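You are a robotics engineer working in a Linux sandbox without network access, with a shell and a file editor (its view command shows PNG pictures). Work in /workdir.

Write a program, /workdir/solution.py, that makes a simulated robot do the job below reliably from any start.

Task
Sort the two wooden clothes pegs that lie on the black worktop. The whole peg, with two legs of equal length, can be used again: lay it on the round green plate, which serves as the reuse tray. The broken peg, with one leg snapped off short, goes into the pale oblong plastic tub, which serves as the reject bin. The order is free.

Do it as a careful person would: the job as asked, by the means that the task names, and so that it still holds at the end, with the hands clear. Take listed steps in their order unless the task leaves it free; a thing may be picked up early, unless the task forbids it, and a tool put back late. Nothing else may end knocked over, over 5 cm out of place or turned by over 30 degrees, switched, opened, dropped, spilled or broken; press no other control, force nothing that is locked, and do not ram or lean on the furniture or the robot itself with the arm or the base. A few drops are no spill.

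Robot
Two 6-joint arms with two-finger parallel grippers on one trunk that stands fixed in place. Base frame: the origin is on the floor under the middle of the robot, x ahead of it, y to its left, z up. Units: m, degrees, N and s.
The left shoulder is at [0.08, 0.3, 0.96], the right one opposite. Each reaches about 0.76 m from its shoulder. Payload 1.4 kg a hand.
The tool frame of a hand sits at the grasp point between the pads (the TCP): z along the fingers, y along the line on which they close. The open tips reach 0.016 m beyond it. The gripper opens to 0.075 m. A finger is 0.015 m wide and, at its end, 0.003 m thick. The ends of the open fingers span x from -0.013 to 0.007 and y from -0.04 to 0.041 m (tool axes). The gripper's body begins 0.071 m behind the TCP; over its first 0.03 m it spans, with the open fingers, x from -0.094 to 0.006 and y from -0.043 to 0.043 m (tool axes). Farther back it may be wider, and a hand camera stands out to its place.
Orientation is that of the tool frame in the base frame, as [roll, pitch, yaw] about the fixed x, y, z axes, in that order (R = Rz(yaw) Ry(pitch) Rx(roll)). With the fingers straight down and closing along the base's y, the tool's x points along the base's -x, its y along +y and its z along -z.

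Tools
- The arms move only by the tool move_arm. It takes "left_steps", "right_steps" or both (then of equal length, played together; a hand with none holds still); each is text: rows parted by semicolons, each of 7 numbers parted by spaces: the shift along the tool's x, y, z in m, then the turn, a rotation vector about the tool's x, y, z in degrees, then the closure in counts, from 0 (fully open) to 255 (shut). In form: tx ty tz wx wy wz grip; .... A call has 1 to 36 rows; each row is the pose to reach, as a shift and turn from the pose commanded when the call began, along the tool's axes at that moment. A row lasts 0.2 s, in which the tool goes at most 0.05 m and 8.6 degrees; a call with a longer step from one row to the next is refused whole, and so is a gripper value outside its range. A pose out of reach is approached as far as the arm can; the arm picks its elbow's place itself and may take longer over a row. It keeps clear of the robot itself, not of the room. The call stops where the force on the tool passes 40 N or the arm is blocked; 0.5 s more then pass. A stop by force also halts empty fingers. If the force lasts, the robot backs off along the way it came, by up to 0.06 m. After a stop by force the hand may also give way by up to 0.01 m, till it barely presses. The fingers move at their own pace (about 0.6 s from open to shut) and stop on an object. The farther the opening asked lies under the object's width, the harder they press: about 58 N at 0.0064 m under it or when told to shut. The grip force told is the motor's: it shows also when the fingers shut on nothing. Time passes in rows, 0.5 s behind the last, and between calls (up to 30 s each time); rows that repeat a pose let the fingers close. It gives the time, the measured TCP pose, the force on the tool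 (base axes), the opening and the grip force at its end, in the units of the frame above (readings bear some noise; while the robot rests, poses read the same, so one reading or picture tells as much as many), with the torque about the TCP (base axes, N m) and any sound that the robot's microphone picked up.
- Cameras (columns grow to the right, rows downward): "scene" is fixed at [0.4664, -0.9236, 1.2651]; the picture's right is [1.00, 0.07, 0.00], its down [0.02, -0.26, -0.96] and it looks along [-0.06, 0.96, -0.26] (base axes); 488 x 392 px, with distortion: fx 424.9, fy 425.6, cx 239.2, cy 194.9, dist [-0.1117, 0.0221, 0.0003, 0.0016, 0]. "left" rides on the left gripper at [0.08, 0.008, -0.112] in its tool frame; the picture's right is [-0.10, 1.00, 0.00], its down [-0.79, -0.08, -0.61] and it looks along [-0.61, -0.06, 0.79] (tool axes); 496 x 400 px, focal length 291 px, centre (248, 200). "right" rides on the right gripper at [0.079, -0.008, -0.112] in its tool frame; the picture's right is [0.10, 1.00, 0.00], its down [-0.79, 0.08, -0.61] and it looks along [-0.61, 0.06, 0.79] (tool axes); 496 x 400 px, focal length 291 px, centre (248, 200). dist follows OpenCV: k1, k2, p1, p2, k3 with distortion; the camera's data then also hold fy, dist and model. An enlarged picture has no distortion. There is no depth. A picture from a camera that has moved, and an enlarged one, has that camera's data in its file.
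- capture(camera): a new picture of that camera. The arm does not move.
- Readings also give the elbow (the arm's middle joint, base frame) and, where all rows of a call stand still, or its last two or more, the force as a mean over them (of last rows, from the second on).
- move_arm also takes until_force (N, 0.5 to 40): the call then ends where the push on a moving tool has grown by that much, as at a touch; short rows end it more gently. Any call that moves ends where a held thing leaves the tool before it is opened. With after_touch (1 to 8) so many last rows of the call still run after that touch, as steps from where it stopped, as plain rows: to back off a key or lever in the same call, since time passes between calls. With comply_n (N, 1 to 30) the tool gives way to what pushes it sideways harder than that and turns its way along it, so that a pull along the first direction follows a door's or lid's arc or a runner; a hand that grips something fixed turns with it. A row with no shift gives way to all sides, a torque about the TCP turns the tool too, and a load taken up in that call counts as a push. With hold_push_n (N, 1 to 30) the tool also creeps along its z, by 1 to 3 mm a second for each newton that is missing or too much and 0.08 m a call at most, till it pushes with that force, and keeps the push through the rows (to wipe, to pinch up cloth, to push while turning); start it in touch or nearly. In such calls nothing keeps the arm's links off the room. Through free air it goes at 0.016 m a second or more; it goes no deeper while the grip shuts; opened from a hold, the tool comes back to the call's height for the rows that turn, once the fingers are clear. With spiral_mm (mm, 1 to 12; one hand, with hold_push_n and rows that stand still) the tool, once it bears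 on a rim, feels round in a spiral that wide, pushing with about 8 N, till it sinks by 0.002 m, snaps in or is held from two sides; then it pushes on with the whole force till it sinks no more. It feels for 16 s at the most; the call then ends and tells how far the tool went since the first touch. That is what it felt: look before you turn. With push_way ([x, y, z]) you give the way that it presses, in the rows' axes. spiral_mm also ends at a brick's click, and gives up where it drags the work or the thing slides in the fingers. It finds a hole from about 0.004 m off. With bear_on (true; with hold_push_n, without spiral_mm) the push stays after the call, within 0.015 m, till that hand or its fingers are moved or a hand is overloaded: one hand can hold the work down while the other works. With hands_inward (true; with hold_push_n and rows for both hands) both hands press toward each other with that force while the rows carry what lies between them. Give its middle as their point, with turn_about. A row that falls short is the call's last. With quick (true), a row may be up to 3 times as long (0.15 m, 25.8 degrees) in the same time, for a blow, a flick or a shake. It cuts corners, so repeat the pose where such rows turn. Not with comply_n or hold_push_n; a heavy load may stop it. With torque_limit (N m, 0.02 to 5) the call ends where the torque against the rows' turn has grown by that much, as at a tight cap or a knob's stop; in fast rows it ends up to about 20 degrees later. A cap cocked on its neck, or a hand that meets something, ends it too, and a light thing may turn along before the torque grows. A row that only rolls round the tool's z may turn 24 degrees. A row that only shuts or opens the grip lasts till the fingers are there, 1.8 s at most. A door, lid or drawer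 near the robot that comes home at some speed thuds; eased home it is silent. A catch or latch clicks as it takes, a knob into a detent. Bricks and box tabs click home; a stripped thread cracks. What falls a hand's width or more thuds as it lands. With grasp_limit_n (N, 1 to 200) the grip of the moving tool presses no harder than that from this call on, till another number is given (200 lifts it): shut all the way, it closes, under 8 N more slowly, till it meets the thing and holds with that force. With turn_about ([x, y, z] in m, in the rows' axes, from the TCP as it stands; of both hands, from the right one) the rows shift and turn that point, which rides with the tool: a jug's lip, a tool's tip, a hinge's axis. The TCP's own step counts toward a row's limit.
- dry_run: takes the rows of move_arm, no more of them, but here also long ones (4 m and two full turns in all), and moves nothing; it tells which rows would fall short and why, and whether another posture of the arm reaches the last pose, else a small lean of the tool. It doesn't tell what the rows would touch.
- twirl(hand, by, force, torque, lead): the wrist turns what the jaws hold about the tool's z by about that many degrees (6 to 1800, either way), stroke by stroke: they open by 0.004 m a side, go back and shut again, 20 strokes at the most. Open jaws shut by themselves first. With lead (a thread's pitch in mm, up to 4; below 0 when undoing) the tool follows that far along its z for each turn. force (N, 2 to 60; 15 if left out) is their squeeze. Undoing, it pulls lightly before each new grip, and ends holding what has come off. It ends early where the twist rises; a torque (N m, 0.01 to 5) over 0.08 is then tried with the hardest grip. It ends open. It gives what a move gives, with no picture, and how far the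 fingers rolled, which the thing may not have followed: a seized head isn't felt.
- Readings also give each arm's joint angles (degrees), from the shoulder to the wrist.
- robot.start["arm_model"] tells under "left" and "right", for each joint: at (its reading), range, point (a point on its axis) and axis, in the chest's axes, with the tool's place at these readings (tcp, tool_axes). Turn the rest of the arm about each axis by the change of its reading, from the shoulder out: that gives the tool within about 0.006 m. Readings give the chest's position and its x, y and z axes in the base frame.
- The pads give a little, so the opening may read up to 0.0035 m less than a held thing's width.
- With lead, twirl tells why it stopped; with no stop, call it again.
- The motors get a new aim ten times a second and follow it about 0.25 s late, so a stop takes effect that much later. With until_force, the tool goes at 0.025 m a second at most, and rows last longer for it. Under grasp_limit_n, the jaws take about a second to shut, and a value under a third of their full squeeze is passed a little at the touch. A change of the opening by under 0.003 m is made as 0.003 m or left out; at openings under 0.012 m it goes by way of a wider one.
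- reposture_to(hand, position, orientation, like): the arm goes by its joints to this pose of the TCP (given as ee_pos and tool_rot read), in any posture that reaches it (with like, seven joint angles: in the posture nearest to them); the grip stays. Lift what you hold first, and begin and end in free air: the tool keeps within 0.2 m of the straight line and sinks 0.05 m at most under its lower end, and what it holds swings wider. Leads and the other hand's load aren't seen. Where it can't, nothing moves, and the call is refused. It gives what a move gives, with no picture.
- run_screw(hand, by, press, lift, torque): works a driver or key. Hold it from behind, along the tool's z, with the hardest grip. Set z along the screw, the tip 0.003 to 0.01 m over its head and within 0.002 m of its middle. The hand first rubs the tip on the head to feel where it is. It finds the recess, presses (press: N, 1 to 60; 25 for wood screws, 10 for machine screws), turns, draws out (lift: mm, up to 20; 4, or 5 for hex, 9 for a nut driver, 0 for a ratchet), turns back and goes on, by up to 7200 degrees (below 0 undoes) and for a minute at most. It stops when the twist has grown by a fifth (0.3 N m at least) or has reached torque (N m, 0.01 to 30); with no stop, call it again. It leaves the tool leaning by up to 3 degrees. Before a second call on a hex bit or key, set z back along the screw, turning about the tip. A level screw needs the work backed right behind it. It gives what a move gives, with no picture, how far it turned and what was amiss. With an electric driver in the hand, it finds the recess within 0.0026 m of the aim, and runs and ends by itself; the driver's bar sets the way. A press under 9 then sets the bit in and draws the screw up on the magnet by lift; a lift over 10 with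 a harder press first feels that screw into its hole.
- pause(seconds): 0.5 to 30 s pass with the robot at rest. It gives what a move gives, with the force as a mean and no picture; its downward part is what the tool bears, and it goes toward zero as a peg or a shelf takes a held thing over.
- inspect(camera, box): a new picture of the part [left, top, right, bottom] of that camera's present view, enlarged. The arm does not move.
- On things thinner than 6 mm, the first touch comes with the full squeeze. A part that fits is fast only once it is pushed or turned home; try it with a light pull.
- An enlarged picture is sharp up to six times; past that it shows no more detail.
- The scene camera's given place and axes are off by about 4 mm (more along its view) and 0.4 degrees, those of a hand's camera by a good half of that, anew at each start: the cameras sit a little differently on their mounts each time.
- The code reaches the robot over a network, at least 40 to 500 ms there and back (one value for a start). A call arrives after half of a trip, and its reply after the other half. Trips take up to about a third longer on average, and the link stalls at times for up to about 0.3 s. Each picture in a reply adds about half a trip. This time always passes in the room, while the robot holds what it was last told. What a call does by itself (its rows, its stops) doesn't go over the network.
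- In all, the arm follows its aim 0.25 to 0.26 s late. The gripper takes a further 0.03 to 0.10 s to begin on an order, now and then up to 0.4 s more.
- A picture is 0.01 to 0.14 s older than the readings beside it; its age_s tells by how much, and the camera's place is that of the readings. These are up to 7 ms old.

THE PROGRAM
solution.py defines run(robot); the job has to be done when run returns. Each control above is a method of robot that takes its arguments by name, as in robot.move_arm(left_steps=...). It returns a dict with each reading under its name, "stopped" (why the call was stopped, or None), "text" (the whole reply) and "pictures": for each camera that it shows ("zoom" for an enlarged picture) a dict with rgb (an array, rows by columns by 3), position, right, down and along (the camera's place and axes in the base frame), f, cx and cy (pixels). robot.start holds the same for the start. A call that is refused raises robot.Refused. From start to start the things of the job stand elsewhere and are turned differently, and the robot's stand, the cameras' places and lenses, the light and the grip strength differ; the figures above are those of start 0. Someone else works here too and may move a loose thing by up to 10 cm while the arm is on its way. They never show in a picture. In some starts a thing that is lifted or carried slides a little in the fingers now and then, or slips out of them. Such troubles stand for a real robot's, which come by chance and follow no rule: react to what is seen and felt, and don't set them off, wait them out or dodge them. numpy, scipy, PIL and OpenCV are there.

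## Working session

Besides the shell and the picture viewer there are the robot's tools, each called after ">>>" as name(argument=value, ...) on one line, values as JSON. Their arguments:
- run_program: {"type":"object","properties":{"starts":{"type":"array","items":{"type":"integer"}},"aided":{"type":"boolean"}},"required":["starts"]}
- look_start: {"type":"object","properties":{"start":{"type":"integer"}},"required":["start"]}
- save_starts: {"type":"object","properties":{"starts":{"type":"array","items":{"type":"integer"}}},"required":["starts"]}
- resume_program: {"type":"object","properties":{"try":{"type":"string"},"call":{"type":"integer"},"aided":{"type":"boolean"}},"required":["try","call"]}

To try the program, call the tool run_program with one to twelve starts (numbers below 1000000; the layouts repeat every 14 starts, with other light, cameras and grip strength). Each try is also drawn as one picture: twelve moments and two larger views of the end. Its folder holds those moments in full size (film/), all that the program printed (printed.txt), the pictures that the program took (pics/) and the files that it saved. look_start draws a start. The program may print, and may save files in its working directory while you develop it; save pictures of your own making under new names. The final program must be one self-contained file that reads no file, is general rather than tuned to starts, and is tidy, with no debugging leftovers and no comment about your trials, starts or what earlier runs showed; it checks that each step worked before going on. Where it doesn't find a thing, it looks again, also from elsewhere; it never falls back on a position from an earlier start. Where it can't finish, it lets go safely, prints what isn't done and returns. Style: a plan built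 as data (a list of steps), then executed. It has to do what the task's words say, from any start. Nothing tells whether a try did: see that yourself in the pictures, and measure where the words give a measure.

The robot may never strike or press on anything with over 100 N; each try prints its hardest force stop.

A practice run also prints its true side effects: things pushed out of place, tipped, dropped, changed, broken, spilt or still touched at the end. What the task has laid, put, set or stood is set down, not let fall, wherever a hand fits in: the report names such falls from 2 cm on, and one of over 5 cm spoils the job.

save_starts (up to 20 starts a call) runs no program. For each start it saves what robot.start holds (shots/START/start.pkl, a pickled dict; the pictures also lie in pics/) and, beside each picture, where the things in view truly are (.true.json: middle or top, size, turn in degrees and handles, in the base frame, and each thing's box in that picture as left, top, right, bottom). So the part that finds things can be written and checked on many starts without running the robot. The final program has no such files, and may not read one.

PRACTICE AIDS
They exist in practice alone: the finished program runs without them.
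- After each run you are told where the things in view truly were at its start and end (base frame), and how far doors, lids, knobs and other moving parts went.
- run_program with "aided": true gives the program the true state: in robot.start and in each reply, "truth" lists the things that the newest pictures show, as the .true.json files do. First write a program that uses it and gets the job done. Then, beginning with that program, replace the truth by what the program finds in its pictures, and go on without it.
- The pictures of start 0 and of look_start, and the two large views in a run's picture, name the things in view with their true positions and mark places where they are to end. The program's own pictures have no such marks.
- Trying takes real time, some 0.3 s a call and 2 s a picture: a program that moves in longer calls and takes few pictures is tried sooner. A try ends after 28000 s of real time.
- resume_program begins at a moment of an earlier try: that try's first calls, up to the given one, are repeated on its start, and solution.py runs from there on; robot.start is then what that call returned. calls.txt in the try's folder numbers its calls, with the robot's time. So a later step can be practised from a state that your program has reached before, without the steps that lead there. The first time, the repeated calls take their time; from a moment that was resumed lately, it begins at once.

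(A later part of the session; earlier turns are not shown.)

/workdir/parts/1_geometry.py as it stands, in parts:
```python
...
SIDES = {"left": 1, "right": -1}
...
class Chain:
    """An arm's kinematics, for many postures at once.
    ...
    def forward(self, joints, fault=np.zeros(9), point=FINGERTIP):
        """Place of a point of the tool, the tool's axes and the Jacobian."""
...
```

```bash
cd /workdir && python - <<'E'
import pickle,numpy as np,glob
exec(open('parts/1_geometry.py').read())
np.set_printoptions(precision=1,suppress=True,linewidth=200)
out=[]
for d in sorted(glob.glob('runs/00[789]*')):
    L=pickle.load(open(d+'/log.pkl','rb'))
    for side in SIDES:
        ch=Chain(L[0],side);rel=None;qp=None
        for i,r in enumerate(L):
            if r.get('call')!='move_arm' or side+'_steps' not in r['args']: continue
            q=np.radians(r[side+'_joint angles'])[ch.real];t,f,J=ch.forward(q)
            P=[np.array(x['centre']) for x in r.get('truth',[]) if 'peg' in x['name'] and 'centre' in x]
            n=r['args'][side+'_steps'].count(';')+1
            if not(.009<r[side+'_opening']<.016 and r[side+'_gripper_force']>10) or not P: rel=None;qp=q;continue
            p=min(P,key=lambda p:np.linalg.norm(p-t))
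            if rel is None: rel=p-t
            out.append((np.degrees(q[2]),d[5:],i,side[0],n,np.degrees(q-qp),(p-t-rel)*1000,r[side+'_ft_force']));qp=q
for o in sorted(out,key=lambda o:o[0]):
    if o[0]<52 or abs(o[6]).max()>14: print('%.0f'%o[0],*o[1:])
E
```

```text
20 009_start11 25 l 5 [ 0.1  1.6 -6.9  4.5 -0.2 -0.5] [ 0.4  1.  -0.8] [3.6, -1.1, 0.7]
24 009_start11 177 r 12 [ -0.1  20.3 -39.9  12.9   0.1   0. ] [-26.5   1.1 -61.2] [-8.6, -1.5, 2.0]
25 008_start3 27 l 3 [ 0.   0.4 -0.5  0.  -0.3 -0.1] [0. 0. 0.] [-2.3, 0.6, 1.2]
25 009_start11 134 r 12 [ -0.1  18.6 -38.4  12.6  -0.2  -0.1] [-25.7   2.2 -64.3] [-10.4, -0.5, 2.5]
25 008_start2 54 r 3 [-0.1  0.4 -0.9  0.8  0.   0. ] [-6.9  4.6 -8.3] [-6.5, -2.0, -0.6]
25 008_start3 56 r 12 [ -1.2  19.9 -37.   14.6  -0.3  -1.1] [-2.3 -2.5  1.6] [0.0, 0.6, 3.2]
26 008_start4 42 r 5 [-0.1  0.  -3.1  1.6  0.5 -0.3] [0.2 0.3 0.8] [6.4, -1.9, 0.9]
26 008_start2 49 r 4 [-0.1  1.7 -1.6  0.6 -0.2  0. ] [-5.9  5.  -8.7] [-6.0, -2.0, -2.8]
26 008_start2 53 r 3 [ 0.1  0.5 -0.9  0.2  0.1  0. ] [-6.6  3.3 -8.3] [2.6, 1.0, 3.6]
26 009_start11 107 r 12 [ -0.1  18.5 -37.2  13.2  -0.2  -0.1] [-25.    1.3 -54.2] [-4.7, 0.6, 3.9]
26 009_start13 30 l 4 [ 0.   2.1 -1.7  0.6  0.1  0.1] [ 3.1  3.  -0.5] [-8.0, 1.4, -1.5]
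27 008_start2 51 r 4 [-0.1  2.9 -1.2  0.   0.   0. ] [-6.5  4.5 -8.7] [0.5, 2.2, 0.9]
27 009_start11 24 l 3 [ 0.   0.1 -0.2  0.7  0.2 -0.2] [0. 0. 0.] [-4.7, 1.4, 0.4]
27 008_start2 52 r 5 [-0.1  1.3  0.2 -0.9  0.   0.1] [-6.4  4.5 -7.3] [-12.1, -4.1, -2.1]
27 009_start13 34 l 3 [ 0.1  0.5 -1.2  0.7  0.   0. ] [ 2.5  3.7 -1.5] [-6.3, 1.3, 0.2]
27 008_start2 47 r 10 [ -4.2  17.6 -29.8  11.   -2.4  -3.9] [-3.8  5.4 -5.9] [9.4, 4.2, 2.2]
27 009_start13 57 r 10 [ -4.7  17.5 -31.1  11.3  -4.1  -6. ] [-3.7 -3.5 -0.7] [-6.2, -0.1, -2.7]
28 009_start13 26 l 12 [  0.1  21.1 -37.   15.6   0.1   0.4] [ 2.4  2.8 -0.5] [-4.9, 1.0, -1.3]
28 009_start11 61 r 12 [ -0.1  18.9 -35.2  13.7   0.   -0.1] [-21.7   2.2 -45.9] [-11.6, -0.9, -2.2]
28 008_start2 50 r 4 [-0.1  1.3  2.2 -0.7  0.   0.1] [-4.5  4.5 -8. ] [-4.1, -1.6, -1.0]
28 007_start0 25 l 12 [  0.6  20.8 -36.6  15.    0.2   0.3] [ 1.6 -1.  -2.5] [-5.6, 5.7, -2.4]
28 007_start0 27 l 3 [ 0.1  1.1  0.2 -0.4  0.   0. ] [ 2.5 -0.6 -3.1] [-0.9, 1.8, 1.4]
28 009_start11 65 r 12 [ -0.1  18.  -33.9  12.9   0.   -0.1] [-20.4   1.6 -41.8] [-12.0, -1.1, -3.0]
28 009_start13 28 l 3 [ 0.   1.5  0.6 -0.6  0.   0.1] [ 2.7  3.  -1. ] [-3.1, 0.1, -0.2]
28 009_start11 182 r 12 [ -0.2  19.3 -34.   13.1  -0.1   0. ] [-20.9   1.9 -44.5] [-10.7, -1.5, -4.8]
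28 009_start13 33 l 3 [ 0.   0.5 -0.7  0.5  0.   0. ] [ 2.6  2.7 -0.5] [2.4, -0.4, 4.0]
29 009_start11 57 r 12 [ -0.1  20.8 -36.2  13.5  -0.1  -0.5] [-18.8   2.2 -35.6] [-10.9, -1.1, -3.6]
29 008_start3 28 l 5 [-0.1 -4.   3.9 -1.5  0.5  0.7] [ 0.5 -1.5 -0.7] [-1.6, 0.7, -1.0]
29 008_start4 41 r 3 [ 0.2 -3.   6.  -2.5 -0.9  0.5] [0. 0. 0.] [-8.4, 1.7, 0.1]
29 009_start11 179 r 12 [0.  2.2 5.1 1.6 0.2 0.1] [-9.4  2.5 -4.2] [11.8, 1.7, 3.0]
29 009_start13 32 l 5 [ 0.   0.5  2.6 -1.8  0.1  0.2] [ 2.3  2.8 -1.8] [-2.4, 1.5, 0.5]
30 008_start3 58 r 4 [ 0.   1.5  4.1 -2.2 -0.2 -0.2] [-3.1 -3.  -1.2] [5.8, 0.1, 1.2]
32 007_start0 31 l 3 [ 0.   0.4 -0.8  0.5  0.   0. ] [ 2.3 -0.5 -1.9] [-5.6, 4.6, -1.0]
32 009_start12 53 r 10 [ -3.4  17.6 -30.5  11.3  -1.   -3.3] [ 0.1 -0.3  7.5] [4.1, 0.8, 3.2]
32 007_start0 28 l 3 [-0.1  0.2  4.  -2.8 -0.1  0. ] [ 2.  -1.1 -3. ] [0.7, -0.7, 0.7]
32 007_start0 30 l 3 [ 0.1  0.2 -0.4  0.2  0.1  0. ] [ 2.5 -0.6 -1.9] [-6.4, 5.8, -0.3]
33 007_start0 29 l 5 [ 0.   0.6  0.6 -0.8  0.   0.2] [ 1.2 -1.4 -1.8] [0.9, 0.2, -0.2]
34 008_start3 59 r 4 [-0.3 -0.4  4.5 -3.1 -0.2  0. ] [-2.1 -1.1 -0.2] [-4.3, 0.1, 0.0]
34 009_start10 22 l 11 [ -0.1  20.4 -34.2  12.6  -0.1   0.1] [ 1.7  6.2 -7.9] [-6.4, 4.7, -3.3]
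34 008_start1 54 r 10 [  2.5  15.6 -27.2   9.9   0.2   2.1] [ 1.2 -1.3 -0.9] [-5.6, -2.1, -3.7]
34 008_start4 18 r 6 [ 0.   2.2 -9.5  7.   0.2  0. ] [-0.7 -0.8 -1.3] [-1.2, -1.5, -1.8]
34 009_start13 59 r 4 [ 0.1  0.   7.  -4.   0.3  0.3] [-3.6 -5.6 -0.1] [-5.1, -1.4, -2.8]
36 008_start1 50 r 19 [  4.6  35.1 -66.   32.   11.9  42.3] [ 0.5  0.2 -0.4] [-6.1, -3.3, -2.8]
37 008_start3 63 r 3 [ 0.   0.3 -0.8  0.5  0.   0. ] [-2.1 -1.  -1. ] [-6.3, -0.5, -0.2]
37 008_start5 76 r 26 [-1.3  5.6 -9.8  0.8  7.  69.8] [1.6 8.5 0.5] [-3.9, 0.0, -2.6]
37 008_start3 60 r 4 [ 0.   1.   3.1 -2.6  0.1  0. ] [-1.4 -2.  -0.6] [-0.8, -0.2, 0.0]
37 008_start3 62 r 3 [-0.1  0.3 -0.3  0.3  0.   0. ] [-1.8 -0.9  0.1] [-2.0, -0.3, 2.7]
38 009_start12 55 r 4 [ 0.  -0.1  6.  -3.8  0.1  0. ] [-5.2 -2.1 -1.9] [-6.9, -1.1, -3.4]
38 008_start3 61 r 5 [ 0.   1.3  0.6 -0.4  0.   0. ] [-2.2 -1.8 -1.1] [-4.6, 0.3, 1.1]
38 008_start6 21 l 10 [  0.1  17.9 -30.   11.9   0.2   0.1] [ 2.8 -2.4 -1.9] [-3.7, 2.7, -2.0]
40 009_start12 57 r 4 [-0.2  1.4  1.9 -2.2 -0.2  0. ] [-4.3 -2.1 -2. ] [-0.5, 0.4, -0.4]
40 008_start5 63 r 27 [ 0.4  2.9 -6.2  0.1  7.3 74.7] [1.8 8.4 0. ] [-10.2, 0.0, -4.7]
40 009_start9 22 l 10 [  0.   17.8 -31.4  12.    0.3   0.1] [ 1.6  2.6 -4.6] [-1.4, 2.7, -0.4]
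40 009_start10 24 l 5 [ 0.  -0.1  5.9 -4.2  0.   0. ] [ 1.5  6.3 -8.4] [6.9, -6.7, 1.7]
40 008_start5 55 r 27 [  0.6   6.8 -13.9   2.4   7.4  74.9] [2.  7.7 0.2] [-4.4, 0.3, -0.8]
40 008_start5 60 r 26 [ -1.6   7.  -13.7   2.5  -7.5 -72.9] [1.8 9.5 0.3] [0.2, 0.8, 0.7]
41 009_start13 61 r 4 [ 0.1 -0.5  6.3 -4.9  0.9  0.8] [-2.9 -5.7 -1. ] [-6.6, -2.4, -4.8]
41 009_start13 63 r 4 [ 0.3  1.5  0.5 -0.6  1.1  1. ] [-3.  -5.6  0.6] [-5.5, -1.9, -0.9]
41 009_start8 53 r 6 [ -6.6   7.1 -12.2   2.2  -1.   -6.7] [-7.1  5.4 -3. ] [-4.4, -0.8, -2.2]
42 009_start7 22 l 10 [  0.1  18.5 -29.8  11.   -0.2  -0.4] [ 2.6 -0.4 -1.9] [-7.4, 3.4, -3.5]
42 008_start5 71 r 27 [ -5.    5.6 -10.9   2.5  -8.4 -78.2] [1.8 9.7 0.8] [5.1, 1.7, 3.5]
42 009_start8 23 l 10 [ -1.2  16.3 -27.8   9.3  -4.4 -10.4] [-2.5 -1.4 -1.1] [-6.5, 4.0, -1.9]
42 009_start12 62 r 3 [ 0.   0.6 -1.2  0.8  0.   0.1] [-2.9 -3.  -2.5] [-1.6, 0.6, 2.2]
43 009_start12 63 r 3 [-0.1 -0.2  0.5 -0.3  0.  -0.1] [-2.7 -2.  -1.9] [2.0, 0.5, 2.1]
43 008_start5 21 l 10 [ -0.2  17.7 -28.7   9.9  -0.3  -0.2] [ 0.5 -0.3 -3.8] [-7.4, 4.2, -2.4]
43 009_start12 59 r 4 [-0.2  0.3  3.6 -2.9  0.1  0. ] [-3.5 -1.3 -1.1] [-0.9, 0.1, 0.6]
43 009_start12 61 r 5 [ 0.2  2.1  0.3 -0.4  0.   0. ] [-2.5 -2.8 -2. ] [0.6, -0.2, 1.6]
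44 008_start1 56 r 5 [ 0.  -1.1  9.4 -6.2  0.   0.4] [ 0.7 -0.5 -0.9] [-2.9, -0.6, -2.8]
44 008_start4 17 r 3 [ 0.   0.2 -0.3  0.5 -0.3  0.2] [0. 0. 0.] [-3.5, -3.4, -0.3]
44 009_start12 24 l 10 [  0.2  17.3 -28.3  10.5   0.1   0. ] [-0.7 -5.  -0.3] [-6.0, 3.1, -2.6]
44 008_start5 78 r 4 [ 0.   1.7 -0.4  0.7  0.1  0.1] [-0.5  0.7 -0.9] [0.4, 0.2, 1.5]
44 008_start5 83 r 3 [ 0.1  0.1 -0.3  0.2  0.2  0.2] [ 0.1  0.5 -2.4] [2.3, 0.3, 3.2]
44 008_start5 81 r 5 [-0.1  2.5 -0.5  0.  -0.1  0.1] [-0.9  1.7 -2.8] [-4.8, 0.2, -1.3]
45 008_start5 82 r 3 [ 0.   0.   0.2 -0.1  0.   0. ] [-0.7  1.7 -2. ] [0.0, 0.6, 2.2]
45 008_start5 77 r 26 [-1.8 -3.6  8.  -0.5  6.5 65.4] [-0.6  0.5 -0.3] [6.1, 0.4, 1.8]
45 008_start5 79 r 4 [ 0.   2.8  0.4 -0.2  0.1  0.2] [-0.7  1.  -1.9] [6.6, -0.8, 2.5]
45 009_start10 26 l 4 [ 0.  -1.   4.9 -4.7  0.   0. ] [ 1.9  6.6 -7.7] [7.3, -6.8, 2.7]
45 009_start9 24 l 4 [-0.1  0.1  5.2 -3.9 -0.1  0. ] [ 1.3  1.9 -5.9] [3.8, -3.5, 1.2]
45 008_start5 80 r 4 [ 0.   2.4  0.2 -0.2  0.4  0.1] [-0.4  1.2 -2.7] [-0.6, 0.2, 1.2]
45 008_start5 56 r 26 [ 0.6 -1.7  4.9  0.1  7.2 66.4] [-1.2 -1.1 -0.5] [-2.6, -0.3, -2.1]
45 009_start10 51 r 6 [  5.1  10.6 -16.6   4.1   0.    4.8] [1.  1.1 0.2] [1.1, -0.5, 1.4]
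46 008_start6 23 l 5 [ 0.  -1.1  7.2 -5.4  0.   0. ] [ 2.7 -2.3 -2.3] [4.6, -3.4, 1.4]
46 008_start5 61 r 26 [ -1.4  -2.1   5.5  -0.1  -7.2 -69.1] [-3.7 13.9 -0.4] [2.1, 1.0, -1.0]
46 009_start10 28 l 5 [ 0.1 -0.6  1.4 -1.1  0.1  0.1] [ 3.5  6.2 -6. ] [-1.4, 0.8, 0.8]
46 009_start13 65 r 5 [ 0.1 -0.3  5.1 -4.1  0.   0. ] [-3.  -6.5  0.7] [8.0, 0.6, 3.6]
46 008_start5 74 r 6 [ 6.2  3.3 -7.   1.8  1.2  6.3] [-3.8 12.   1.4] [-6.2, -0.8, -4.4]
47 009_start13 67 r 3 [-0.1  0.  -0.3  0.2  0.   0.1] [-2.8 -5.9  0.1] [-7.3, -2.8, -1.9]
47 009_start8 55 r 4 [-0.1 -0.3  5.4 -4.2 -0.2 -0.1] [-7.  5. -3.] [-0.2, -0.1, 1.5]
47 009_start10 29 l 3 [-0.1 -0.4  0.8 -0.8 -0.1 -0.1] [ 2.5  6.  -6.5] [4.3, -5.9, 4.2]
47 009_start13 66 r 3 [ 0.  -0.4  0.7 -0.6  0.   0.1] [-3.4 -6.6  0.4] [6.5, 0.1, 4.5]
47 009_start8 25 l 4 [-0.3 -0.4  5.  -4.2 -0.6 -0.4] [-2.5 -2.3 -1.3] [6.8, -6.3, 3.3]
47 009_start7 24 l 4 [ 0.  -0.5  5.6 -4.3  0.1  0. ] [ 3.1 -0.6 -2.2] [6.3, -3.3, 2.5]
48 008_start5 23 l 4 [-0.1  0.3  4.8 -3.6 -0.3 -0.1] [-0.1 -0.5 -4. ] [5.3, -3.5, 0.8]
48 008_start4 21 r 9 [  0.   16.  -26.4   9.2   0.    0.3] [ 8.  -6.5  3.6] [3.7, 1.5, 2.2]
48 009_start7 52 r 6 [  7.2   7.7 -11.9   2.4   0.4   6.5] [ 5.  -1.1 -0.3] [-5.0, -1.7, -2.6]
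49 008_start6 24 l 4 [ 0.  -0.4  3.1 -2.8  0.1  0.4] [ 1.6 -2.6 -2. ] [-1.0, 1.6, -2.1]
49 009_start12 26 l 4 [ 0.  -0.7  5.2 -4.2  0.  -0.1] [-1.2 -4.7 -1. ] [4.4, -1.5, 1.4]
50 009_start11 28 l 10 [ -4.7  13.2 -22.7   6.  -12.8 -21.8] [ -0.1 -10.2   3.4] [-5.9, 2.5, -1.7]
50 008_start5 24 l 4 [ 0.1  0.1  2.5 -3.   0.1  0. ] [-0.2 -0.1 -3.9] [7.0, -3.9, 1.9]
51 009_start7 26 l 4 [ 0.1  0.   3.4 -3.2  0.   0.1] [ 4.  -0.  -2.4] [6.7, -2.9, 1.9]
51 009_start9 29 l 3 [ 0.   0.3 -0.7  0.5  0.   0. ] [ 1.1  1.2 -4.4] [0.0, -1.3, 2.4]
51 008_start6 49 r 7 [  4.2   9.6 -15.4   3.2   0.1   3.9] [-0.8  1.  -2.9] [-2.0, -1.0, -0.5]
51 009_start9 26 l 4 [ 0.1 -1.5  6.6 -6.1  0.   0.1] [ 1.9  2.3 -5.7] [7.3, -4.9, 1.5]
51 009_start9 28 l 5 [-0.1  0.2  0.  -0.6  0.   0. ] [ 1.4  2.  -3.9] [-2.9, 1.0, 1.8]
52 008_start1 27 l 9 [  0.3  16.6 -25.9   9.   -0.1   0.6] [ 1.8  1.7 -1.9] [-6.0, 3.0, -2.9]
52 009_start10 53 r 4 [ 0.1 -0.4  6.4 -4.7  0.1  0. ] [ 1.6  0.7 -0.3] [3.8, -1.4, 1.3]
52 009_start9 19 l 5 [-0.1  0.3 -5.7  4.8  0.   0. ] [ 0.6 -0.5 -0.7] [-4.0, 0.1, -1.8]
52 008_start4 23 r 4 [ 0.  -0.4  3.9 -3.6  0.   0.1] [ 8.2 -6.3  3.3] [1.7, 1.3, 1.7]
61 009_start11 67 r 11 [  0.  -17.3  32.9 -11.9   0.    0. ] [12.5  5.4 21.5] [8.4, 0.8, 4.3]
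62 009_start11 63 r 12 [  0.1 -17.9  34.4 -12.3   0.    0.1] [11.3  5.4 18. ] [8.3, 1.2, 4.2]
62 009_start11 136 r 12 [  0.  -18.   37.3 -11.8  -0.2  -0.1] [21.1  7.6 39.7] [6.9, 0.4, 4.4]
63 009_start11 184 r 12 [  0.  -19.4  34.2 -13.5   0.    0. ] [11.4  4.6 18.4] [8.7, 2.0, 4.4]
```

```bash
cd /workdir && wc -l parts/* && cat parts/1_geometry.py parts/2_vision.py
```

```text
  182 parts/1_geometry.py
  449 parts/2_vision.py
  266 parts/3_motion.py
  265 parts/4_job.py
 1162 total
"""Sort two clothes pegs: the whole one onto the green plate, the broken one into the tub.

The hand cameras find the things by fitting their outlines. The same fits correct the
arms' readings, so the estimates sharpen as a hand comes closer. Heights are felt: the
joints are soft, so a hand that has touched down stops following its command.
"""
from copy import copy
from dataclasses import dataclass

import cv2
import numpy as np
from scipy.linalg import block_diag
from scipy.ndimage import map_coordinates
from scipy.spatial.transform import Rotation

SIDES = {"left": 1, "right": -1}
UP = np.array([0.0, 0.0, 1.0])
WORKTOP = 0.91
WORK_AREA = np.array([[0.27, -0.72], [0.82, 0.68]])
FULL_OPENING = 0.075
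FINGERTIP = np.array([-0.003, 0.0, 0.016])  # middle of the fingers' ends, tool frame


# ---------------------------------------------------------------- shapes

def turn(vector):
    return Rotation.from_rotvec(vector).as_matrix()


def wrap(angle, period):
    return (angle + period / 2) % period - period / 2


def placed(points, pose, rest=0.0):
    """Points of a thing that stands at pose (x, y, yaw), `rest` above the worktop."""
    return points @ turn(pose[2] * UP).T + [pose[0], pose[1], WORKTOP + rest]


def spaced(corners, count):
    """Points along the line through the corners, `count` to each stretch."""
    corners = np.asarray(corners, float)
    return np.vstack([np.linspace(a, b, count) for a, b in zip(corners, corners[1:])])


@dataclass(frozen=True)
class Vessel:
    """An open dish with a rounded oblong rim, whose wall slopes in to a flat floor."""
    length: float
    width: float
    corner: float
    height: float
    inset: float
    floor: float

    def ring(self, inset, height):
        angles = ((np.arange(4)[:, None] + np.linspace(0, 1, 17)) * np.pi / 2).ravel()
        signs = np.repeat([[1, 1], [-1, 1], [-1, -1], [1, -1]], 17, axis=0)
        centres = signs * (np.array([self.length, self.width]) / 2 - self.corner)
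        arcs = (self.corner - inset) * np.c_[np.cos(angles), np.sin(angles)]
        return np.c_[centres + arcs, np.full(len(angles), height)]

    def parts(self):
        return [np.vstack([self.ring(0, self.height), self.ring(self.inset, self.floor)])]

    def beyond_rim(self, pose, points):
        """How far points lie outside the rim, seen from above; below zero inside it."""
        local = (points[..., :2] - pose[:2]) @ turn(pose[2] * UP)[:2, :2]
        past = np.abs(local) - np.array([self.length, self.width]) / 2 + self.corner
        return (np.linalg.norm(np.maximum(past, 0), axis=-1)
                + np.minimum(past.max(axis=-1), 0) - self.corner)

    def gap(self, pose, points):
        """Distance from points to the wall."""
        from_rim = np.stack([self.beyond_rim(pose, points),
                             points[..., 2] - WORKTOP - self.height], axis=-1)
        wall = np.array([-self.inset, self.floor - self.height])
        share = np.clip(from_rim @ wall / (wall @ wall), 0, 1)
        return np.linalg.norm(from_rim - share[..., None] * wall, axis=-1)


VESSELS = {"plate": Vessel(0.19, 0.19, 0.095, 0.021, 0.046, 0.005),
           "tub": Vessel(0.124, 0.099, 0.014, 0.06, 0.001, 0.005)}

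PEG_LENGTH, PEG_WIDTH, PEG_HEIGHT = 0.072, 0.013, 0.009
PEGS = ("first peg", "second peg")


def slab(outline_mm, side=1):
    outline = np.array(outline_mm) * [0.001, 0.001 * side]
    return np.vstack([np.c_[outline, np.full(len(outline), z)] for z in (0, PEG_HEIGHT)])


FULL_LEG = [(-36, 0.4), (-36, 6), (36, 7), (36, 4.7), (5, 0.4)]
SNAPPED_LEG = [(-30, 0.5), (-30, 6.5), (12, 7), (10, 0.5)]
PLAIN_PEG = [slab([(-36, -6), (-36, 6), (36, 6), (36, -6)])]
PEG_SHAPES = [("whole", [slab(FULL_LEG), slab(FULL_LEG, -1)]),
              ("broken", [slab(FULL_LEG), slab(SNAPPED_LEG, -1)]),
              ("broken", [slab(FULL_LEG, -1), slab(SNAPPED_LEG)])]


def hand_parts(opening):
    """Points on each finger and on the gripper's body, in the tool frame."""
    front = [(0.003, 0.003, 0.016), (0.004, 0.007, -0.01), (0.007, 0.024, -0.066)]
    back = [(-0.011, 0.003, 0.016), (-0.045, 0.013, -0.033), (-0.094, 0.024, -0.066)]
    outer = np.vstack([spaced(front, 8), spaced(back, 8)])
    finger = np.vstack([outer, outer * [1, 0, 1]]) + [0, opening / 2, 0]
    rim = [(0.008, -0.055), (0.008, 0.055), (-0.094, 0.055), (-0.094, -0.055), (0.008, -0.055)]
    body = np.vstack([spaced([(x, y, z) for x, y in rim], 12) for z in (-0.068, -0.105)])
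    return [finger, finger * [1, -1, 1], body]


CAMERA_BODY = np.vstack([spaced([(0, 0, -0.105), (0.06, 0, -0.105)], 8),
                         [(x, y, z) for x in (0.06, 0.08, 0.1) for y in (-0.025, 0, 0.025)
                          for z in (-0.098, -0.135)]])


# ---------------------------------------------------------------- kinematics

class Chain:
    """An arm's kinematics, for many postures at once.

    `fault` holds what the readings miss: six joint offsets and a shift of the base.
    """

    def __init__(self, start, side):
        model = start["arm_model"][side]
        chest, chest_axes = np.array(start["chest position"]), np.array(start["chest axes"])
        self.real = np.linalg.norm(model["axis"], axis=1) > 0.5
        axes = np.array(model["axis"])[self.real] @ chest_axes
        self.axes = axes / np.linalg.norm(axes, axis=1, keepdims=True)
        self.points = np.array(model["point"])[self.real] @ chest_axes + chest
        self.at = np.radians(model["at"])[self.real]
        self.tcp = np.array(model["tcp"]) @ chest_axes + chest
        self.tool = Rotation.from_matrix((np.array(model["tool_axes"]) @ chest_axes).T).as_matrix()
        low, high = np.array(model["range"])[self.real].T
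        self.low = np.radians(low + [3, 3, 25, 2.5, 8, 4])  # the elbow never straightens fully
        self.high = np.radians(high - [3, 3, 8, 2.5, 8, 4])

    def forward(self, joints, fault=np.zeros(9), point=FINGERTIP):
        """Place of a point of the tool, the tool's axes and the Jacobian."""
        angles = np.asarray(joints) - self.at + fault[:6]
        frame = np.broadcast_to(np.eye(3), angles.shape[:-1] + (3, 3))
        shift = np.zeros(angles.shape[:-1] + (3,)) + fault[6:]
        axes, pivots = [], []
        for index, (axis, pivot) in enumerate(zip(self.axes, self.points)):
            axes.append(frame @ axis)
            pivots.append(frame @ pivot + shift)
            frame = frame @ turn(angles[..., index, None] * axis)
            shift = pivots[-1] - frame @ pivot
        place = frame @ (self.tcp + self.tool @ point) + shift
        columns = [np.concatenate([np.cross(axis, place - pivot), axis], axis=-1)
                   for axis, pivot in zip(axes, pivots)]
        return place, frame @ self.tool, np.stack(columns, axis=-1)

    def inverse(self, places, frames, seeds, fault):
        """Postures that put the fingertips at places, turned as nearly as can be to frames."""
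        joints = np.clip(np.broadcast_to(seeds, (len(frames), 6)), self.low, self.high)
        weight = np.array([1, 1, 1, 0.012, 0.012, 0.012])
        for step in range(40):
            place, frame, jacobian = self.forward(joints, fault)
            twist = Rotation.from_matrix(frames @ frame.transpose(0, 2, 1)).as_rotvec()
            error = (np.c_[places - place, twist] * weight)[..., None]
            jacobian = jacobian * weight[:, None]
            free = np.ones_like(joints)
            for _ in range(2):
                used = jacobian * free[:, None, :]
                normal = used.transpose(0, 2, 1) @ used + (1e-3 if step < 5 else 3e-5) * np.eye(6)
                change = np.linalg.solve(normal, used.transpose(0, 2, 1) @ error)[..., 0]
                free *= ~((joints <= self.low) & (change < 0) | (joints >= self.high) & (change > 0))
            change /= np.maximum(np.abs(change).max(axis=1, keepdims=True) / 0.3, 1)
            joints = np.clip(joints + change, self.low, self.high)
            if np.abs(change).max() < 5e-4:
                break
        return joints


def attitude(heading, pitch):
    """Tool axes: the camera faces along `heading`, the fingers lean that way by `pitch`."""
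    heading, pitch = np.asarray(heading, float)[..., None], np.asarray(pitch, float)[..., None]
    return turn(heading * UP) @ turn(pitch * [0, -1, 0]) @ np.diag([-1.0, 1.0, -1.0])


# ---------------------------------------------------------------- vision

# Mixes of red, green and blue in which each kind of thing stands out from its surroundings.
CHANNELS = {"plate": (-0.2, 1.2, 0.0), "tub": (0.0, 0.0, 1.0), "peg": (1.0, 0.3, -0.3)}


class View:
    """A picture with its camera's best known place.

    A `twist` (shift, then turn about `pivot`) is what that place may still be off by.
    """

    def __init__(self, picture, pivot, shift=np.zeros(3), frame=np.eye(3)):
        self.origin = frame @ picture["position"] + shift
        self.axes = frame @ np.c_[picture["right"], picture["down"], picture["along"]]
        self.focal = picture["f"]
        self.centre = np.array([picture["cx"], picture["cy"]]) - 0.5
        self.pivot = pivot
        self.rgb = cv2.GaussianBlur(picture["rgb"].astype(np.float32), (0, 0), 0.7)
        self.light = self.rgb.mean(axis=2)
        self.dark = np.percentile(self.light, 25)  # about the worktop's shade
        self.clear = np.zeros(self.light.shape, np.uint8)
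        self.clear[2:-2, 2:-2] = 1
        self.channels = {kind: np.sqrt(np.maximum(self.rgb @ np.float32(mix), 0) + 10)
                         for kind, mix in CHANNELS.items()}
        # Against the pale tub, wood stands out by its warmth alone.
        self.channels["binned peg"] = 13 * (self.rgb[..., 0] - self.rgb[..., 2]) / (self.light + 10)

    def camera(self, twist):
        frame = turn(twist[3:])
        return self.pivot + frame @ (self.origin - self.pivot) + twist[:3], frame @ self.axes

    def project(self, points, twist=np.zeros(6)):
        origin, axes = self.camera(twist)
        local = (points - origin) @ axes
        return local[..., :2] / np.maximum(local[..., 2:], 0.02) * self.focal + self.centre

    def depth(self, points):
        return (points - self.origin) @ self.axes[:, 2]

    def hit(self, pixels, height, twist):
        """Where the rays through pixels come down to a height."""
        origin, axes = self.camera(twist)
        rays = np.c_[(pixels - self.centre) / self.focal, np.ones(len(pixels))] @ axes.T
        return origin + rays * ((height - origin[2]) / np.minimum(rays[:, 2:], -1e-3))

    def silhouette(self, parts, twist=np.zeros(6)):
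        mask = np.zeros(self.clear.shape, np.uint8)
        for part in parts:
            hull = cv2.convexHull(np.int32(self.project(part, twist) * 16))
            cv2.fillConvexPoly(mask, hull, 1, shift=4)
        return mask

    def hide(self, parts):
        """Leave out the pixels that the robot's own hand covers."""
        self.clear[cv2.dilate(self.silhouette(parts), np.ones((15, 15), np.uint8)) > 0] = 0

    def shows(self, pixels):
        return sample(self.clear, pixels, order=0) > 0

    def through(self, rim, twist):
        """The part of the view that lies within a rim."""
        part = copy(self)
        part.clear = self.clear & cv2.erode(self.silhouette([rim], twist), np.ones((9, 9), np.uint8))
        return part

    def is_telling(self, place):
        """Whether a place on the worktop is near enough and seen steeply enough to be judged."""
        distance = np.linalg.norm(place[:2] - self.origin[:2])
        return distance < min(0.58, max(0.27, 2.6 * (self.origin[2] - WORKTOP)))


def sample(image, pixels, order=1):
    return map_coordinates(image, [pixels[..., 1], pixels[..., 0]], order=order)


@dataclass
class Fit:
    """A shape laid over a picture. `state` is the camera's twist, then x, y and yaw."""
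    parts: list
    state: np.ndarray
    rest: float = 0.0
    rows: np.ndarray = None  # weighted equations: rows @ state = values
    values: np.ndarray = None
    visible: float = 0.0  # share of the outline that is in view
    agreeing: float = 0.0  # share of that which lies on an edge of the picture
    strain: float = 0.0  # how unlikely the camera's twist is
    match: float = 0.0  # correlation of silhouette and picture
    broken: float = 0.0  # for a peg: evidence that one leg is short

    @property
    def pose(self):
        return self.state[6:]

    def solids(self):
        return [placed(part, self.pose, self.rest) for part in self.parts]


def outline(view, fit):
    """Points on the silhouette's edge, and its outward normals in the picture."""
    rims = []
    for solid in fit.solids():
        pixels = view.project(solid, fit.state[:6])
        order = cv2.convexHull(np.float32(pixels), returnPoints=False).ravel()
        sides = np.roll(pixels[order], -1, axis=0) - pixels[order]
        lengths = np.linalg.norm(sides, axis=1) + 1e-9
        rims.append((solid[order], pixels[order], sides[:, ::-1] * [1, -1] / lengths[:, None], lengths))
    points, normals = [], []
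    for corners, _, outward, lengths in rims:
        ends = np.cumsum(lengths)
        along = (np.arange(90) + 0.5) * ends[-1] / 90
        side = np.searchsorted(ends, along)
        share = ((ends[side] - along) / lengths[side])[:, None]
        share = share / view.depth(corners[side])[:, None] / (
            share / view.depth(corners[side])[:, None]
            + (1 - share) / view.depth(np.roll(corners, -1, axis=0)[side])[:, None])
        spots = share * corners[side] + (1 - share) * np.roll(corners, -1, axis=0)[side]
        beyond = view.project(spots, fit.state[:6]) + 2.5 * outward[side]
        free = np.ones(len(spots), bool)
        for _, pixels, facing, _ in rims:
            free &= (beyond @ facing.T - np.sum(pixels * facing, axis=1)).max(axis=1) > 0
        points.append(spots[free])
        normals.append(outward[side][free])
    return np.vstack(points), np.vstack(normals)


def refine(view, fit, image, prior, reaches):
    """Move the shape and the camera till the outline lies on bright-to-dark edges of image."""
    mean, stiffness = prior
    state = fit.state.copy()
    for reach in reaches:
        fit = Fit(fit.parts, state, fit.rest)
        if view.depth(np.vstack(fit.solids())).min() < 0.03:
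            return fit
        points, normals = outline(view, fit)
        pixels = view.project(points, state[:6])
        steps = np.linspace(-reach, reach, int(min(10 * reach, 2 * reach + 40)) + 1)
        lines = pixels[:, None] + steps[:, None] * normals[:, None]
        drop = sample(image, lines - 0.8 * normals[:, None]) - sample(image, lines + 0.8 * normals[:, None])
        drop *= view.shows(lines + 2 * normals[:, None]) & view.shows(lines - 2 * normals[:, None])
        best = np.argmax(drop * (1 - 0.4 * (steps / reach) ** 2), axis=1)
        misses = steps[best]
        visible = view.shows(pixels + 2 * normals) & view.shows(pixels - 2 * normals)
< truncated lines 332-341 >
...oints - np.r_[state[6:8], 0], pull)[:, 2]]
        noise = max(0.7, 0.0005 * view.focal / local[:, 2].mean())
        change = np.zeros(9)
        for _ in range(4):
            left = misses - rows @ change
            weights = found / (1 + (left / max(noise, reach / 3)) ** 2) * 15 / len(points) / noise ** 2
            normal = (rows.T * weights) @ rows + block_diag(stiffness, np.diag([400, 400, 20]))
            change = np.linalg.solve(normal, (rows.T * weights) @ misses
                                     + np.r_[stiffness @ (mean - state[:6]), 0, 0, 0])
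        values = np.sqrt(weights) * (misses + rows @ state)
        state = state + change
        agreeing = found & (np.abs(misses - rows @ change) < 1.6 * noise)
        fit = Fit(fit.parts, state, fit.rest, np.sqrt(weights)[:, None] * rows, values, visible.mean(),
                  agreeing.sum() / visible.sum(), (state[:6] - mean) @ stiffness @ (state[:6] - mean))
    return fit


def inside_and_around(view, fit):
    inside = view.silhouette(fit.solids(), fit.state[:6])
    hull = view.silhouette([np.vstack(fit.solids())], fit.state[:6])
    size = 2 * int(2 + 0.06 * np.sqrt(hull.sum())) + 1
    around = cv2.dilate(hull, np.ones((size, size), np.uint8))
    return (inside & view.clear) > 0, (around & view.clear & ~inside) > 0


def measure_match(view, fit, kind):
    inside, around = inside_and_around(view, fit)
    if inside.sum() > 20 and around.sum() > 20:
        both = inside | around
        shades = view.channels[kind][both]
        shades = np.minimum(shades, np.percentile(view.channels[kind][inside], 30))
        fit.match = np.nan_to_num(np.corrcoef(inside[both], shades + 1e-6 * inside[both])[0, 1])
    return fit


def has_colour(view, fit, kind):
    inside, around = inside_and_around(view, fit)
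    if inside.sum() < 20 or around.sum() < 20:
        return False
    red, green, blue = view.rgb[inside].T + 1
    if kind == "plate":
        return np.mean((green > 1.12 * red) & (green > 1.08 * blue)) > 0.4
    if kind == "tub":
        top, low = view.rgb[inside].max(axis=1), view.rgb[inside].min(axis=1)
        return np.mean((low > 0.7 * top) & (low > 55)) > 0.55
    wooden = (red > 0.95 * green) & (green > 0.7 * red) & (green > 1.05 * blue)
    if kind == "binned peg":
        return np.mean(wooden & (green - blue > 0.6 * (red - green))) > 0.4
    return np.mean(wooden | (green > 235)) > 0.6 and np.percentile(red, 75) > min(3.2 * view.dark, 200)


def patches(view, kind, parts, twist):
    """Patches of the kind's colour and about its size, each with its pose on the worktop."""
    red, green, blue = view.rgb.transpose(2, 0, 1)
    if kind == "plate":
        masks = [(green - np.maximum(red, blue) > share * green) & (green > 55) for share in (0.08, 0.16)]
    elif kind == "tub":
        pale = view.rgb.min(axis=2) > 0.68 * view.rgb.max(axis=2)
        masks = [pale & (view.light > level) for level in (65, 85, 110, 140, 170)]
    elif kind == "binned peg":
        warmth = view.channels[kind] - np.median(view.channels[kind][view.clear > 0] if view.clear.any() else 0)
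        masks = [warmth > step for step in (0.7, 1.3, 2.2)]
    else:
        warm = (red > 0.95 * green) & (green > 0.66 * red) & (green > 70)
        masks = [warm & (green > share * blue) for share in (1.1, 1.25)]
        masks += [warm & (view.light > level) for level in (110, 190)]
    height = WORKTOP + parts[0][:, 2].max() * (1 if kind == "plate" else 0.5)
    seen = []
    for mask in masks:
        mask = np.uint8(mask) & view.clear
        if kind in VESSELS:
            mask = cv2.morphologyEx(mask, cv2.MORPH_OPEN, np.ones((3, 3), np.uint8))
        for contour in cv2.findContours(mask, cv2.RETR_EXTERNAL if kind in VESSELS else cv2.RETR_LIST,
                                        cv2.CHAIN_APPROX_NONE)[0]:
            hull = cv2.convexHull(contour)
            moments = cv2.moments(hull)
            area = moments["m00"]
            if area < 40:
                continue
            middle = np.array([[moments["m10"], moments["m01"]]]) / area
            place = view.hit(middle, height, twist)[0, :2]
            if np.any(place < WORK_AREA[0] - 0.06) or np.any(place > WORK_AREA[1] + 0.12):
                continue
            if any(np.linalg.norm(middle - other) < 0.06 * np.sqrt(area) + 1 and abs(area / size - 1) < 0.25
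                   for other, size in seen):
                continue
            ground = view.hit(contour[:, 0], height, twist)[:, :2]
            long_way = np.linalg.eigh(np.cov(ground.T))[1][:, 1]
            pose = np.r_[place, np.arctan2(long_way[1], long_way[0])]
            expected = cv2.contourArea(cv2.convexHull(np.float32(view.project(placed(parts[0], pose), twist))))
            if 0.3 < area / expected < 2.0:
                seen.append((middle, area))
                patch = cv2.fillConvexPoly(np.zeros(mask.shape, np.float32), hull, 8.0)
                yield pose, cv2.GaussianBlur(patch, (0, 0), 1.0), np.sqrt(expected)


def has_moved(name, before, now, limit):
    turned = name != "plate" and abs(wrap(now[2] - before[2], np.pi)) > np.radians(12)
    return turned or np.linalg.norm(now[:2] - before[:2]) > limit


def find_vessel(view, kind, prior, expected):
    """The best fit of the plate or the tub in a view, or None."""
    parts, image = VESSELS[kind].parts(), view.channels[kind]
    starts = []
    if expected is not None:
        starts.append(refine(view, Fit(parts, np.r_[prior[0], expected]), image, prior, (14, 9)))
        starts.append(Fit(parts, np.r_[prior[0], expected]))
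    for pose, patch, size in patches(view, kind, parts, prior[0]):
        for yaw in np.arange(0, np.pi, np.pi / 4) if kind == "tub" else [0.0]:
            fit = Fit(parts, np.r_[prior[0], pose[:2], yaw])
            fit = refine(view, fit, patch, prior, size * np.array([0.4, 0.25, 0.15, 0.08]))
            if fit.agreeing > 0.15:
                starts.append(fit)
    fits = [refine(view, fit, image, prior, (6, 4, 3, 3)) for fit in starts]
    fits = [measure_match(view, fit, kind) for fit in fits
            if fit.visible > 0.15 and fit.agreeing > 0.5 and fit.strain < 30]

    def unmoved(fit):
        return expected is not None and not has_moved(kind, expected, fit.pose, 0.012)

    def convincing(fit):
        if unmoved(fit):
            return fit.match > 0.4
        return fit.visible > 0.35 and fit.agreeing > 0.7 and fit.match > 0.7

    fits = [fit for fit in fits if view.is_telling(fit.pose) and convincing(fit) and has_colour(view, fit, kind)]
    return max(fits, key=lambda fit: fit.agreeing * fit.visible ** 0.3 + 0.08 * unmoved(fit), default=None)


def tell_peg(view, kind, rough, prior):
    """Lay the whole and the broken shape over a peg, each way round, and keep the best."""
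    best = {}
    for name, parts in PEG_SHAPES:
        for flip in (0, np.pi):
            fit = Fit(parts, rough.state + np.r_[np.zeros(8), flip], rough.rest)
            fit = measure_match(view, refine(view, fit, view.channels[kind], prior, (4, 3, 2.5)), kind)
            if name not in best or fit.match > best[name].match:
                best[name] = fit
    fit = max(best.values(), key=lambda fit: fit.match)
    sharpness = view.focal / view.depth(np.vstack(fit.solids())).mean() / 1000
    fit.broken = (best["broken"].match - best["whole"].match) * sharpness ** 2
    return fit


def find_pegs(view, kind, prior, rest_at, expected):
    """Fits of the pegs in a view. `rest_at` tells how high a peg lies at a pose."""
    starts = [refine(view, Fit(PLAIN_PEG, np.r_[prior[0], pose], rest_at(pose)), view.channels[kind], prior, (9, 6))
              for pose in expected]
    for pose, patch, size in patches(view, kind, PLAIN_PEG, prior[0]):
        fit = Fit(PLAIN_PEG, np.r_[prior[0], pose], rest_at(pose))
        starts.append(refine(view, fit, patch, prior, size * np.array([0.6, 0.3, 0.15])))

    least_visible, least_agreeing = (0.6, 0.45) if kind == "peg" else (0.2, 0.72)

    def plausible(fit):
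        return (fit.visible > least_visible and fit.strain < 30
                and view.is_telling(fit.pose) and has_colour(view, fit, kind))

    fits = [tell_peg(view, kind, fit, prior) for fit in starts if fit.agreeing > 0.25 and plausible(fit)]
    return [fit for fit in fits if fit.agreeing > least_agreeing and fit.match > 0.68 and plausible(fit)]


# ---------------------------------------------------------------- what is known

class World:
    """A Kalman filter over the arms' faults and the poses of the things."""

    JOINT_FAULT = np.radians([0.8, 1.2, 1.0, 2.6, 1.7, 3.5])
    WOBBLE = np.r_[np.full(3, 0.0018), np.radians(np.full(3, 0.4))]  # anew in each picture
    UNKNOWN = np.array([0.3, 0.3, 3.0])

    def __init__(self, chains):
        sizes = {**dict.fromkeys(SIDES, 9), "wobble": 6, **dict.fromkeys([*VESSELS, *PEGS], 3)}
        ends = np.cumsum(list(sizes.values()))
        self.slot = {name: slice(end - size, end) for (name, size), end in zip(sizes.items(), ends)}
        self.mean = np.zeros(ends[-1])
        self.spread = np.zeros((ends[-1], ends[-1]))
        self.known = set()
        self.broken = dict.fromkeys(PEGS, 0.0)  # evidence, summed over all views
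        for side, chain in chains.items():
            # The fingertips are off by only millimetres, whatever the joints' offsets.
            cause = np.diag(np.r_[self.JOINT_FAULT, np.full(3, 0.007)])
            cause[6:, :6] = -chain.forward(chain.at)[2][:3] * self.JOINT_FAULT
            self.spread[self.slot[side], self.slot[side]] = cause @ cause.T

    def __getitem__(self, name):
        return self.mean[self.slot[name]].copy()

    def reset(self, name, mean, deviation):
        slot = self.slot[name]
        self.mean[slot] = mean
        self.spread[slot, :] = self.spread[:, slot] = 0
        self.spread[slot, slot] = np.diag(np.square(deviation))

    def forget(self, name):
        self.known.discard(name)
        if name in PEGS:
            self.broken[name] = 0.0

    def holder(self, pose):
        """The vessel that a peg at this pose lies in, or None."""
        return next((name for name, vessel in VESSELS.items()
                     if name in self.known and vessel.beyond_rim(self[name], pose) < 0), None)

    def rest_at(self, pose):
        """Height over the worktop of what a peg at this pose lies on."""
        name = self.holder(pose)
        if name is None:
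            return 0.0
        vessel = VESSELS[name]
        return np.interp(vessel.beyond_rim(self[name], pose), [-vessel.inset, 0], [vessel.floor, 0.02])

    def peg(self, sort):
        """The name of the whole or of the broken peg."""
        return (max if sort == "broken" else min)(PEGS, key=self.broken.get)

    def observe(self, view, side, jacobian, held=None):
        """Take in a view from a hand's camera; returns the fits of the things in it."""
        self.reset("wobble", 0, self.WOBBLE)
        to_twist = np.zeros((6, len(self.mean)))
        to_twist[:, self.slot[side]] = np.c_[jacobian, np.eye(6, 3)]
        to_twist[:, self.slot["wobble"]] = np.eye(6)
        zero = to_twist @ self.mean

        def prior():
            return to_twist @ self.mean - zero, np.linalg.inv(to_twist @ self.spread @ to_twist.T)

        seen = {}
        for name in VESSELS:
            fit = find_vessel(view, name, prior(), self[name] if name in self.known else None)
            if fit:
                seen[name] = fit
                self.absorb(name, fit, to_twist, zero)
        free = [name for name in PEGS if name != held]
        poses = [self[name] for name in free if name in self.known]
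        fits = [fit for fit in find_pegs(view, "peg", prior(), self.rest_at, poses) if self.holder(fit.pose) != "tub"]
        if "tub" in seen:
            rim = placed(VESSELS["tub"].ring(0, VESSELS["tub"].height), seen["tub"].pose)
            binned = find_pegs(view.through(rim, seen["tub"].state[:6]), "binned peg", prior(), self.rest_at, poses)
            fits += [fit for fit in binned if self.holder(fit.pose) == "tub"]
        for name, fit in self.assign(fits, free).items():
            seen[name] = fit
            self.broken[name] += 0 if self.holder(fit.pose) else fit.broken  # vessels mirror the legs
            self.absorb(name, fit, to_twist, zero)
        return seen

    def assign(self, fits, names):
        """Which of the named pegs each fit shows. Away from where a peg was, only a clear fit counts."""
        def cost(name, fit):
            distance = np.linalg.norm(self[name][:2] - fit.pose[:2]) if name in self.known else 0.2
            clear = fit.match + fit.agreeing / 4 > (0.98 if self.holder(fit.pose) else 1.05)
            if distance > 0.2 or distance > 0.03 and not clear:
                return np.inf
            return 3 * max(distance - 0.02, 0) - fit.match - fit.agreeing / 4

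        chosen = {}
        for name, fit in sorted(((name, fit) for name in names for fit in fits), key=lambda pair: cost(*pair)):
            if name not in chosen and np.isfinite(cost(name, fit)) and all(
                    np.linalg.norm(fit.pose[:2] - other.pose[:2]) > 0.035 for other in chosen.values()):
                chosen[name] = fit
        return chosen

    def absorb(self, name, fit, to_twist, zero):
        """Add a fit. A thing that is not where it was has been moved, and is placed afresh."""
        slot = self.slot[name]
        to_state = np.vstack([to_twist, np.eye(len(self.mean))[slot]])
        basis, rows = np.linalg.qr(fit.rows)
        values = basis.T @ fit.values + rows[:, :6] @ zero
        rows = rows @ to_state
        self.mean[slot][2] = fit.pose[2] + wrap(self[name][2] - fit.pose[2], np.pi) * (name != "plate")
        self.spread[slot, slot] += np.diag([0.001, 0.001, 0.01]) ** 2
        for afresh in (name not in self.known, True):
            if afresh:
                self.reset(name, fit.pose, self.UNKNOWN)
            surprise = values - rows @ self.mean
            expected = rows @ self.spread @ rows.T + np.eye(len(rows))
            if afresh or surprise @ np.linalg.solve(expected, surprise) < fit.strain + 20:
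                break
        gain = np.linalg.solve(expected, rows @ self.spread).T
        self.mean += gain @ surprise
        self.spread -= gain @ rows @ self.spread
        self.spread = (self.spread + self.spread.T) / 2
        self.known.add(name)


def hand_view(picture, chain, joints, fault, opening, load=None):
    """A hand camera's view, corrected for the arm's fault, and the arm's Jacobian there."""
    read_tip, read_frame, _ = chain.forward(joints)
    tip, frame, jacobian = chain.forward(joints, fault)
    correction = frame @ read_frame.T
    view = View(picture, tip, tip - correction @ read_tip, correction)
    parts = hand_parts(opening) + ([] if load is None else [load])
    view.hide([(part - FINGERTIP) @ frame.T + tip for part in parts])
    return view, jacobian
```

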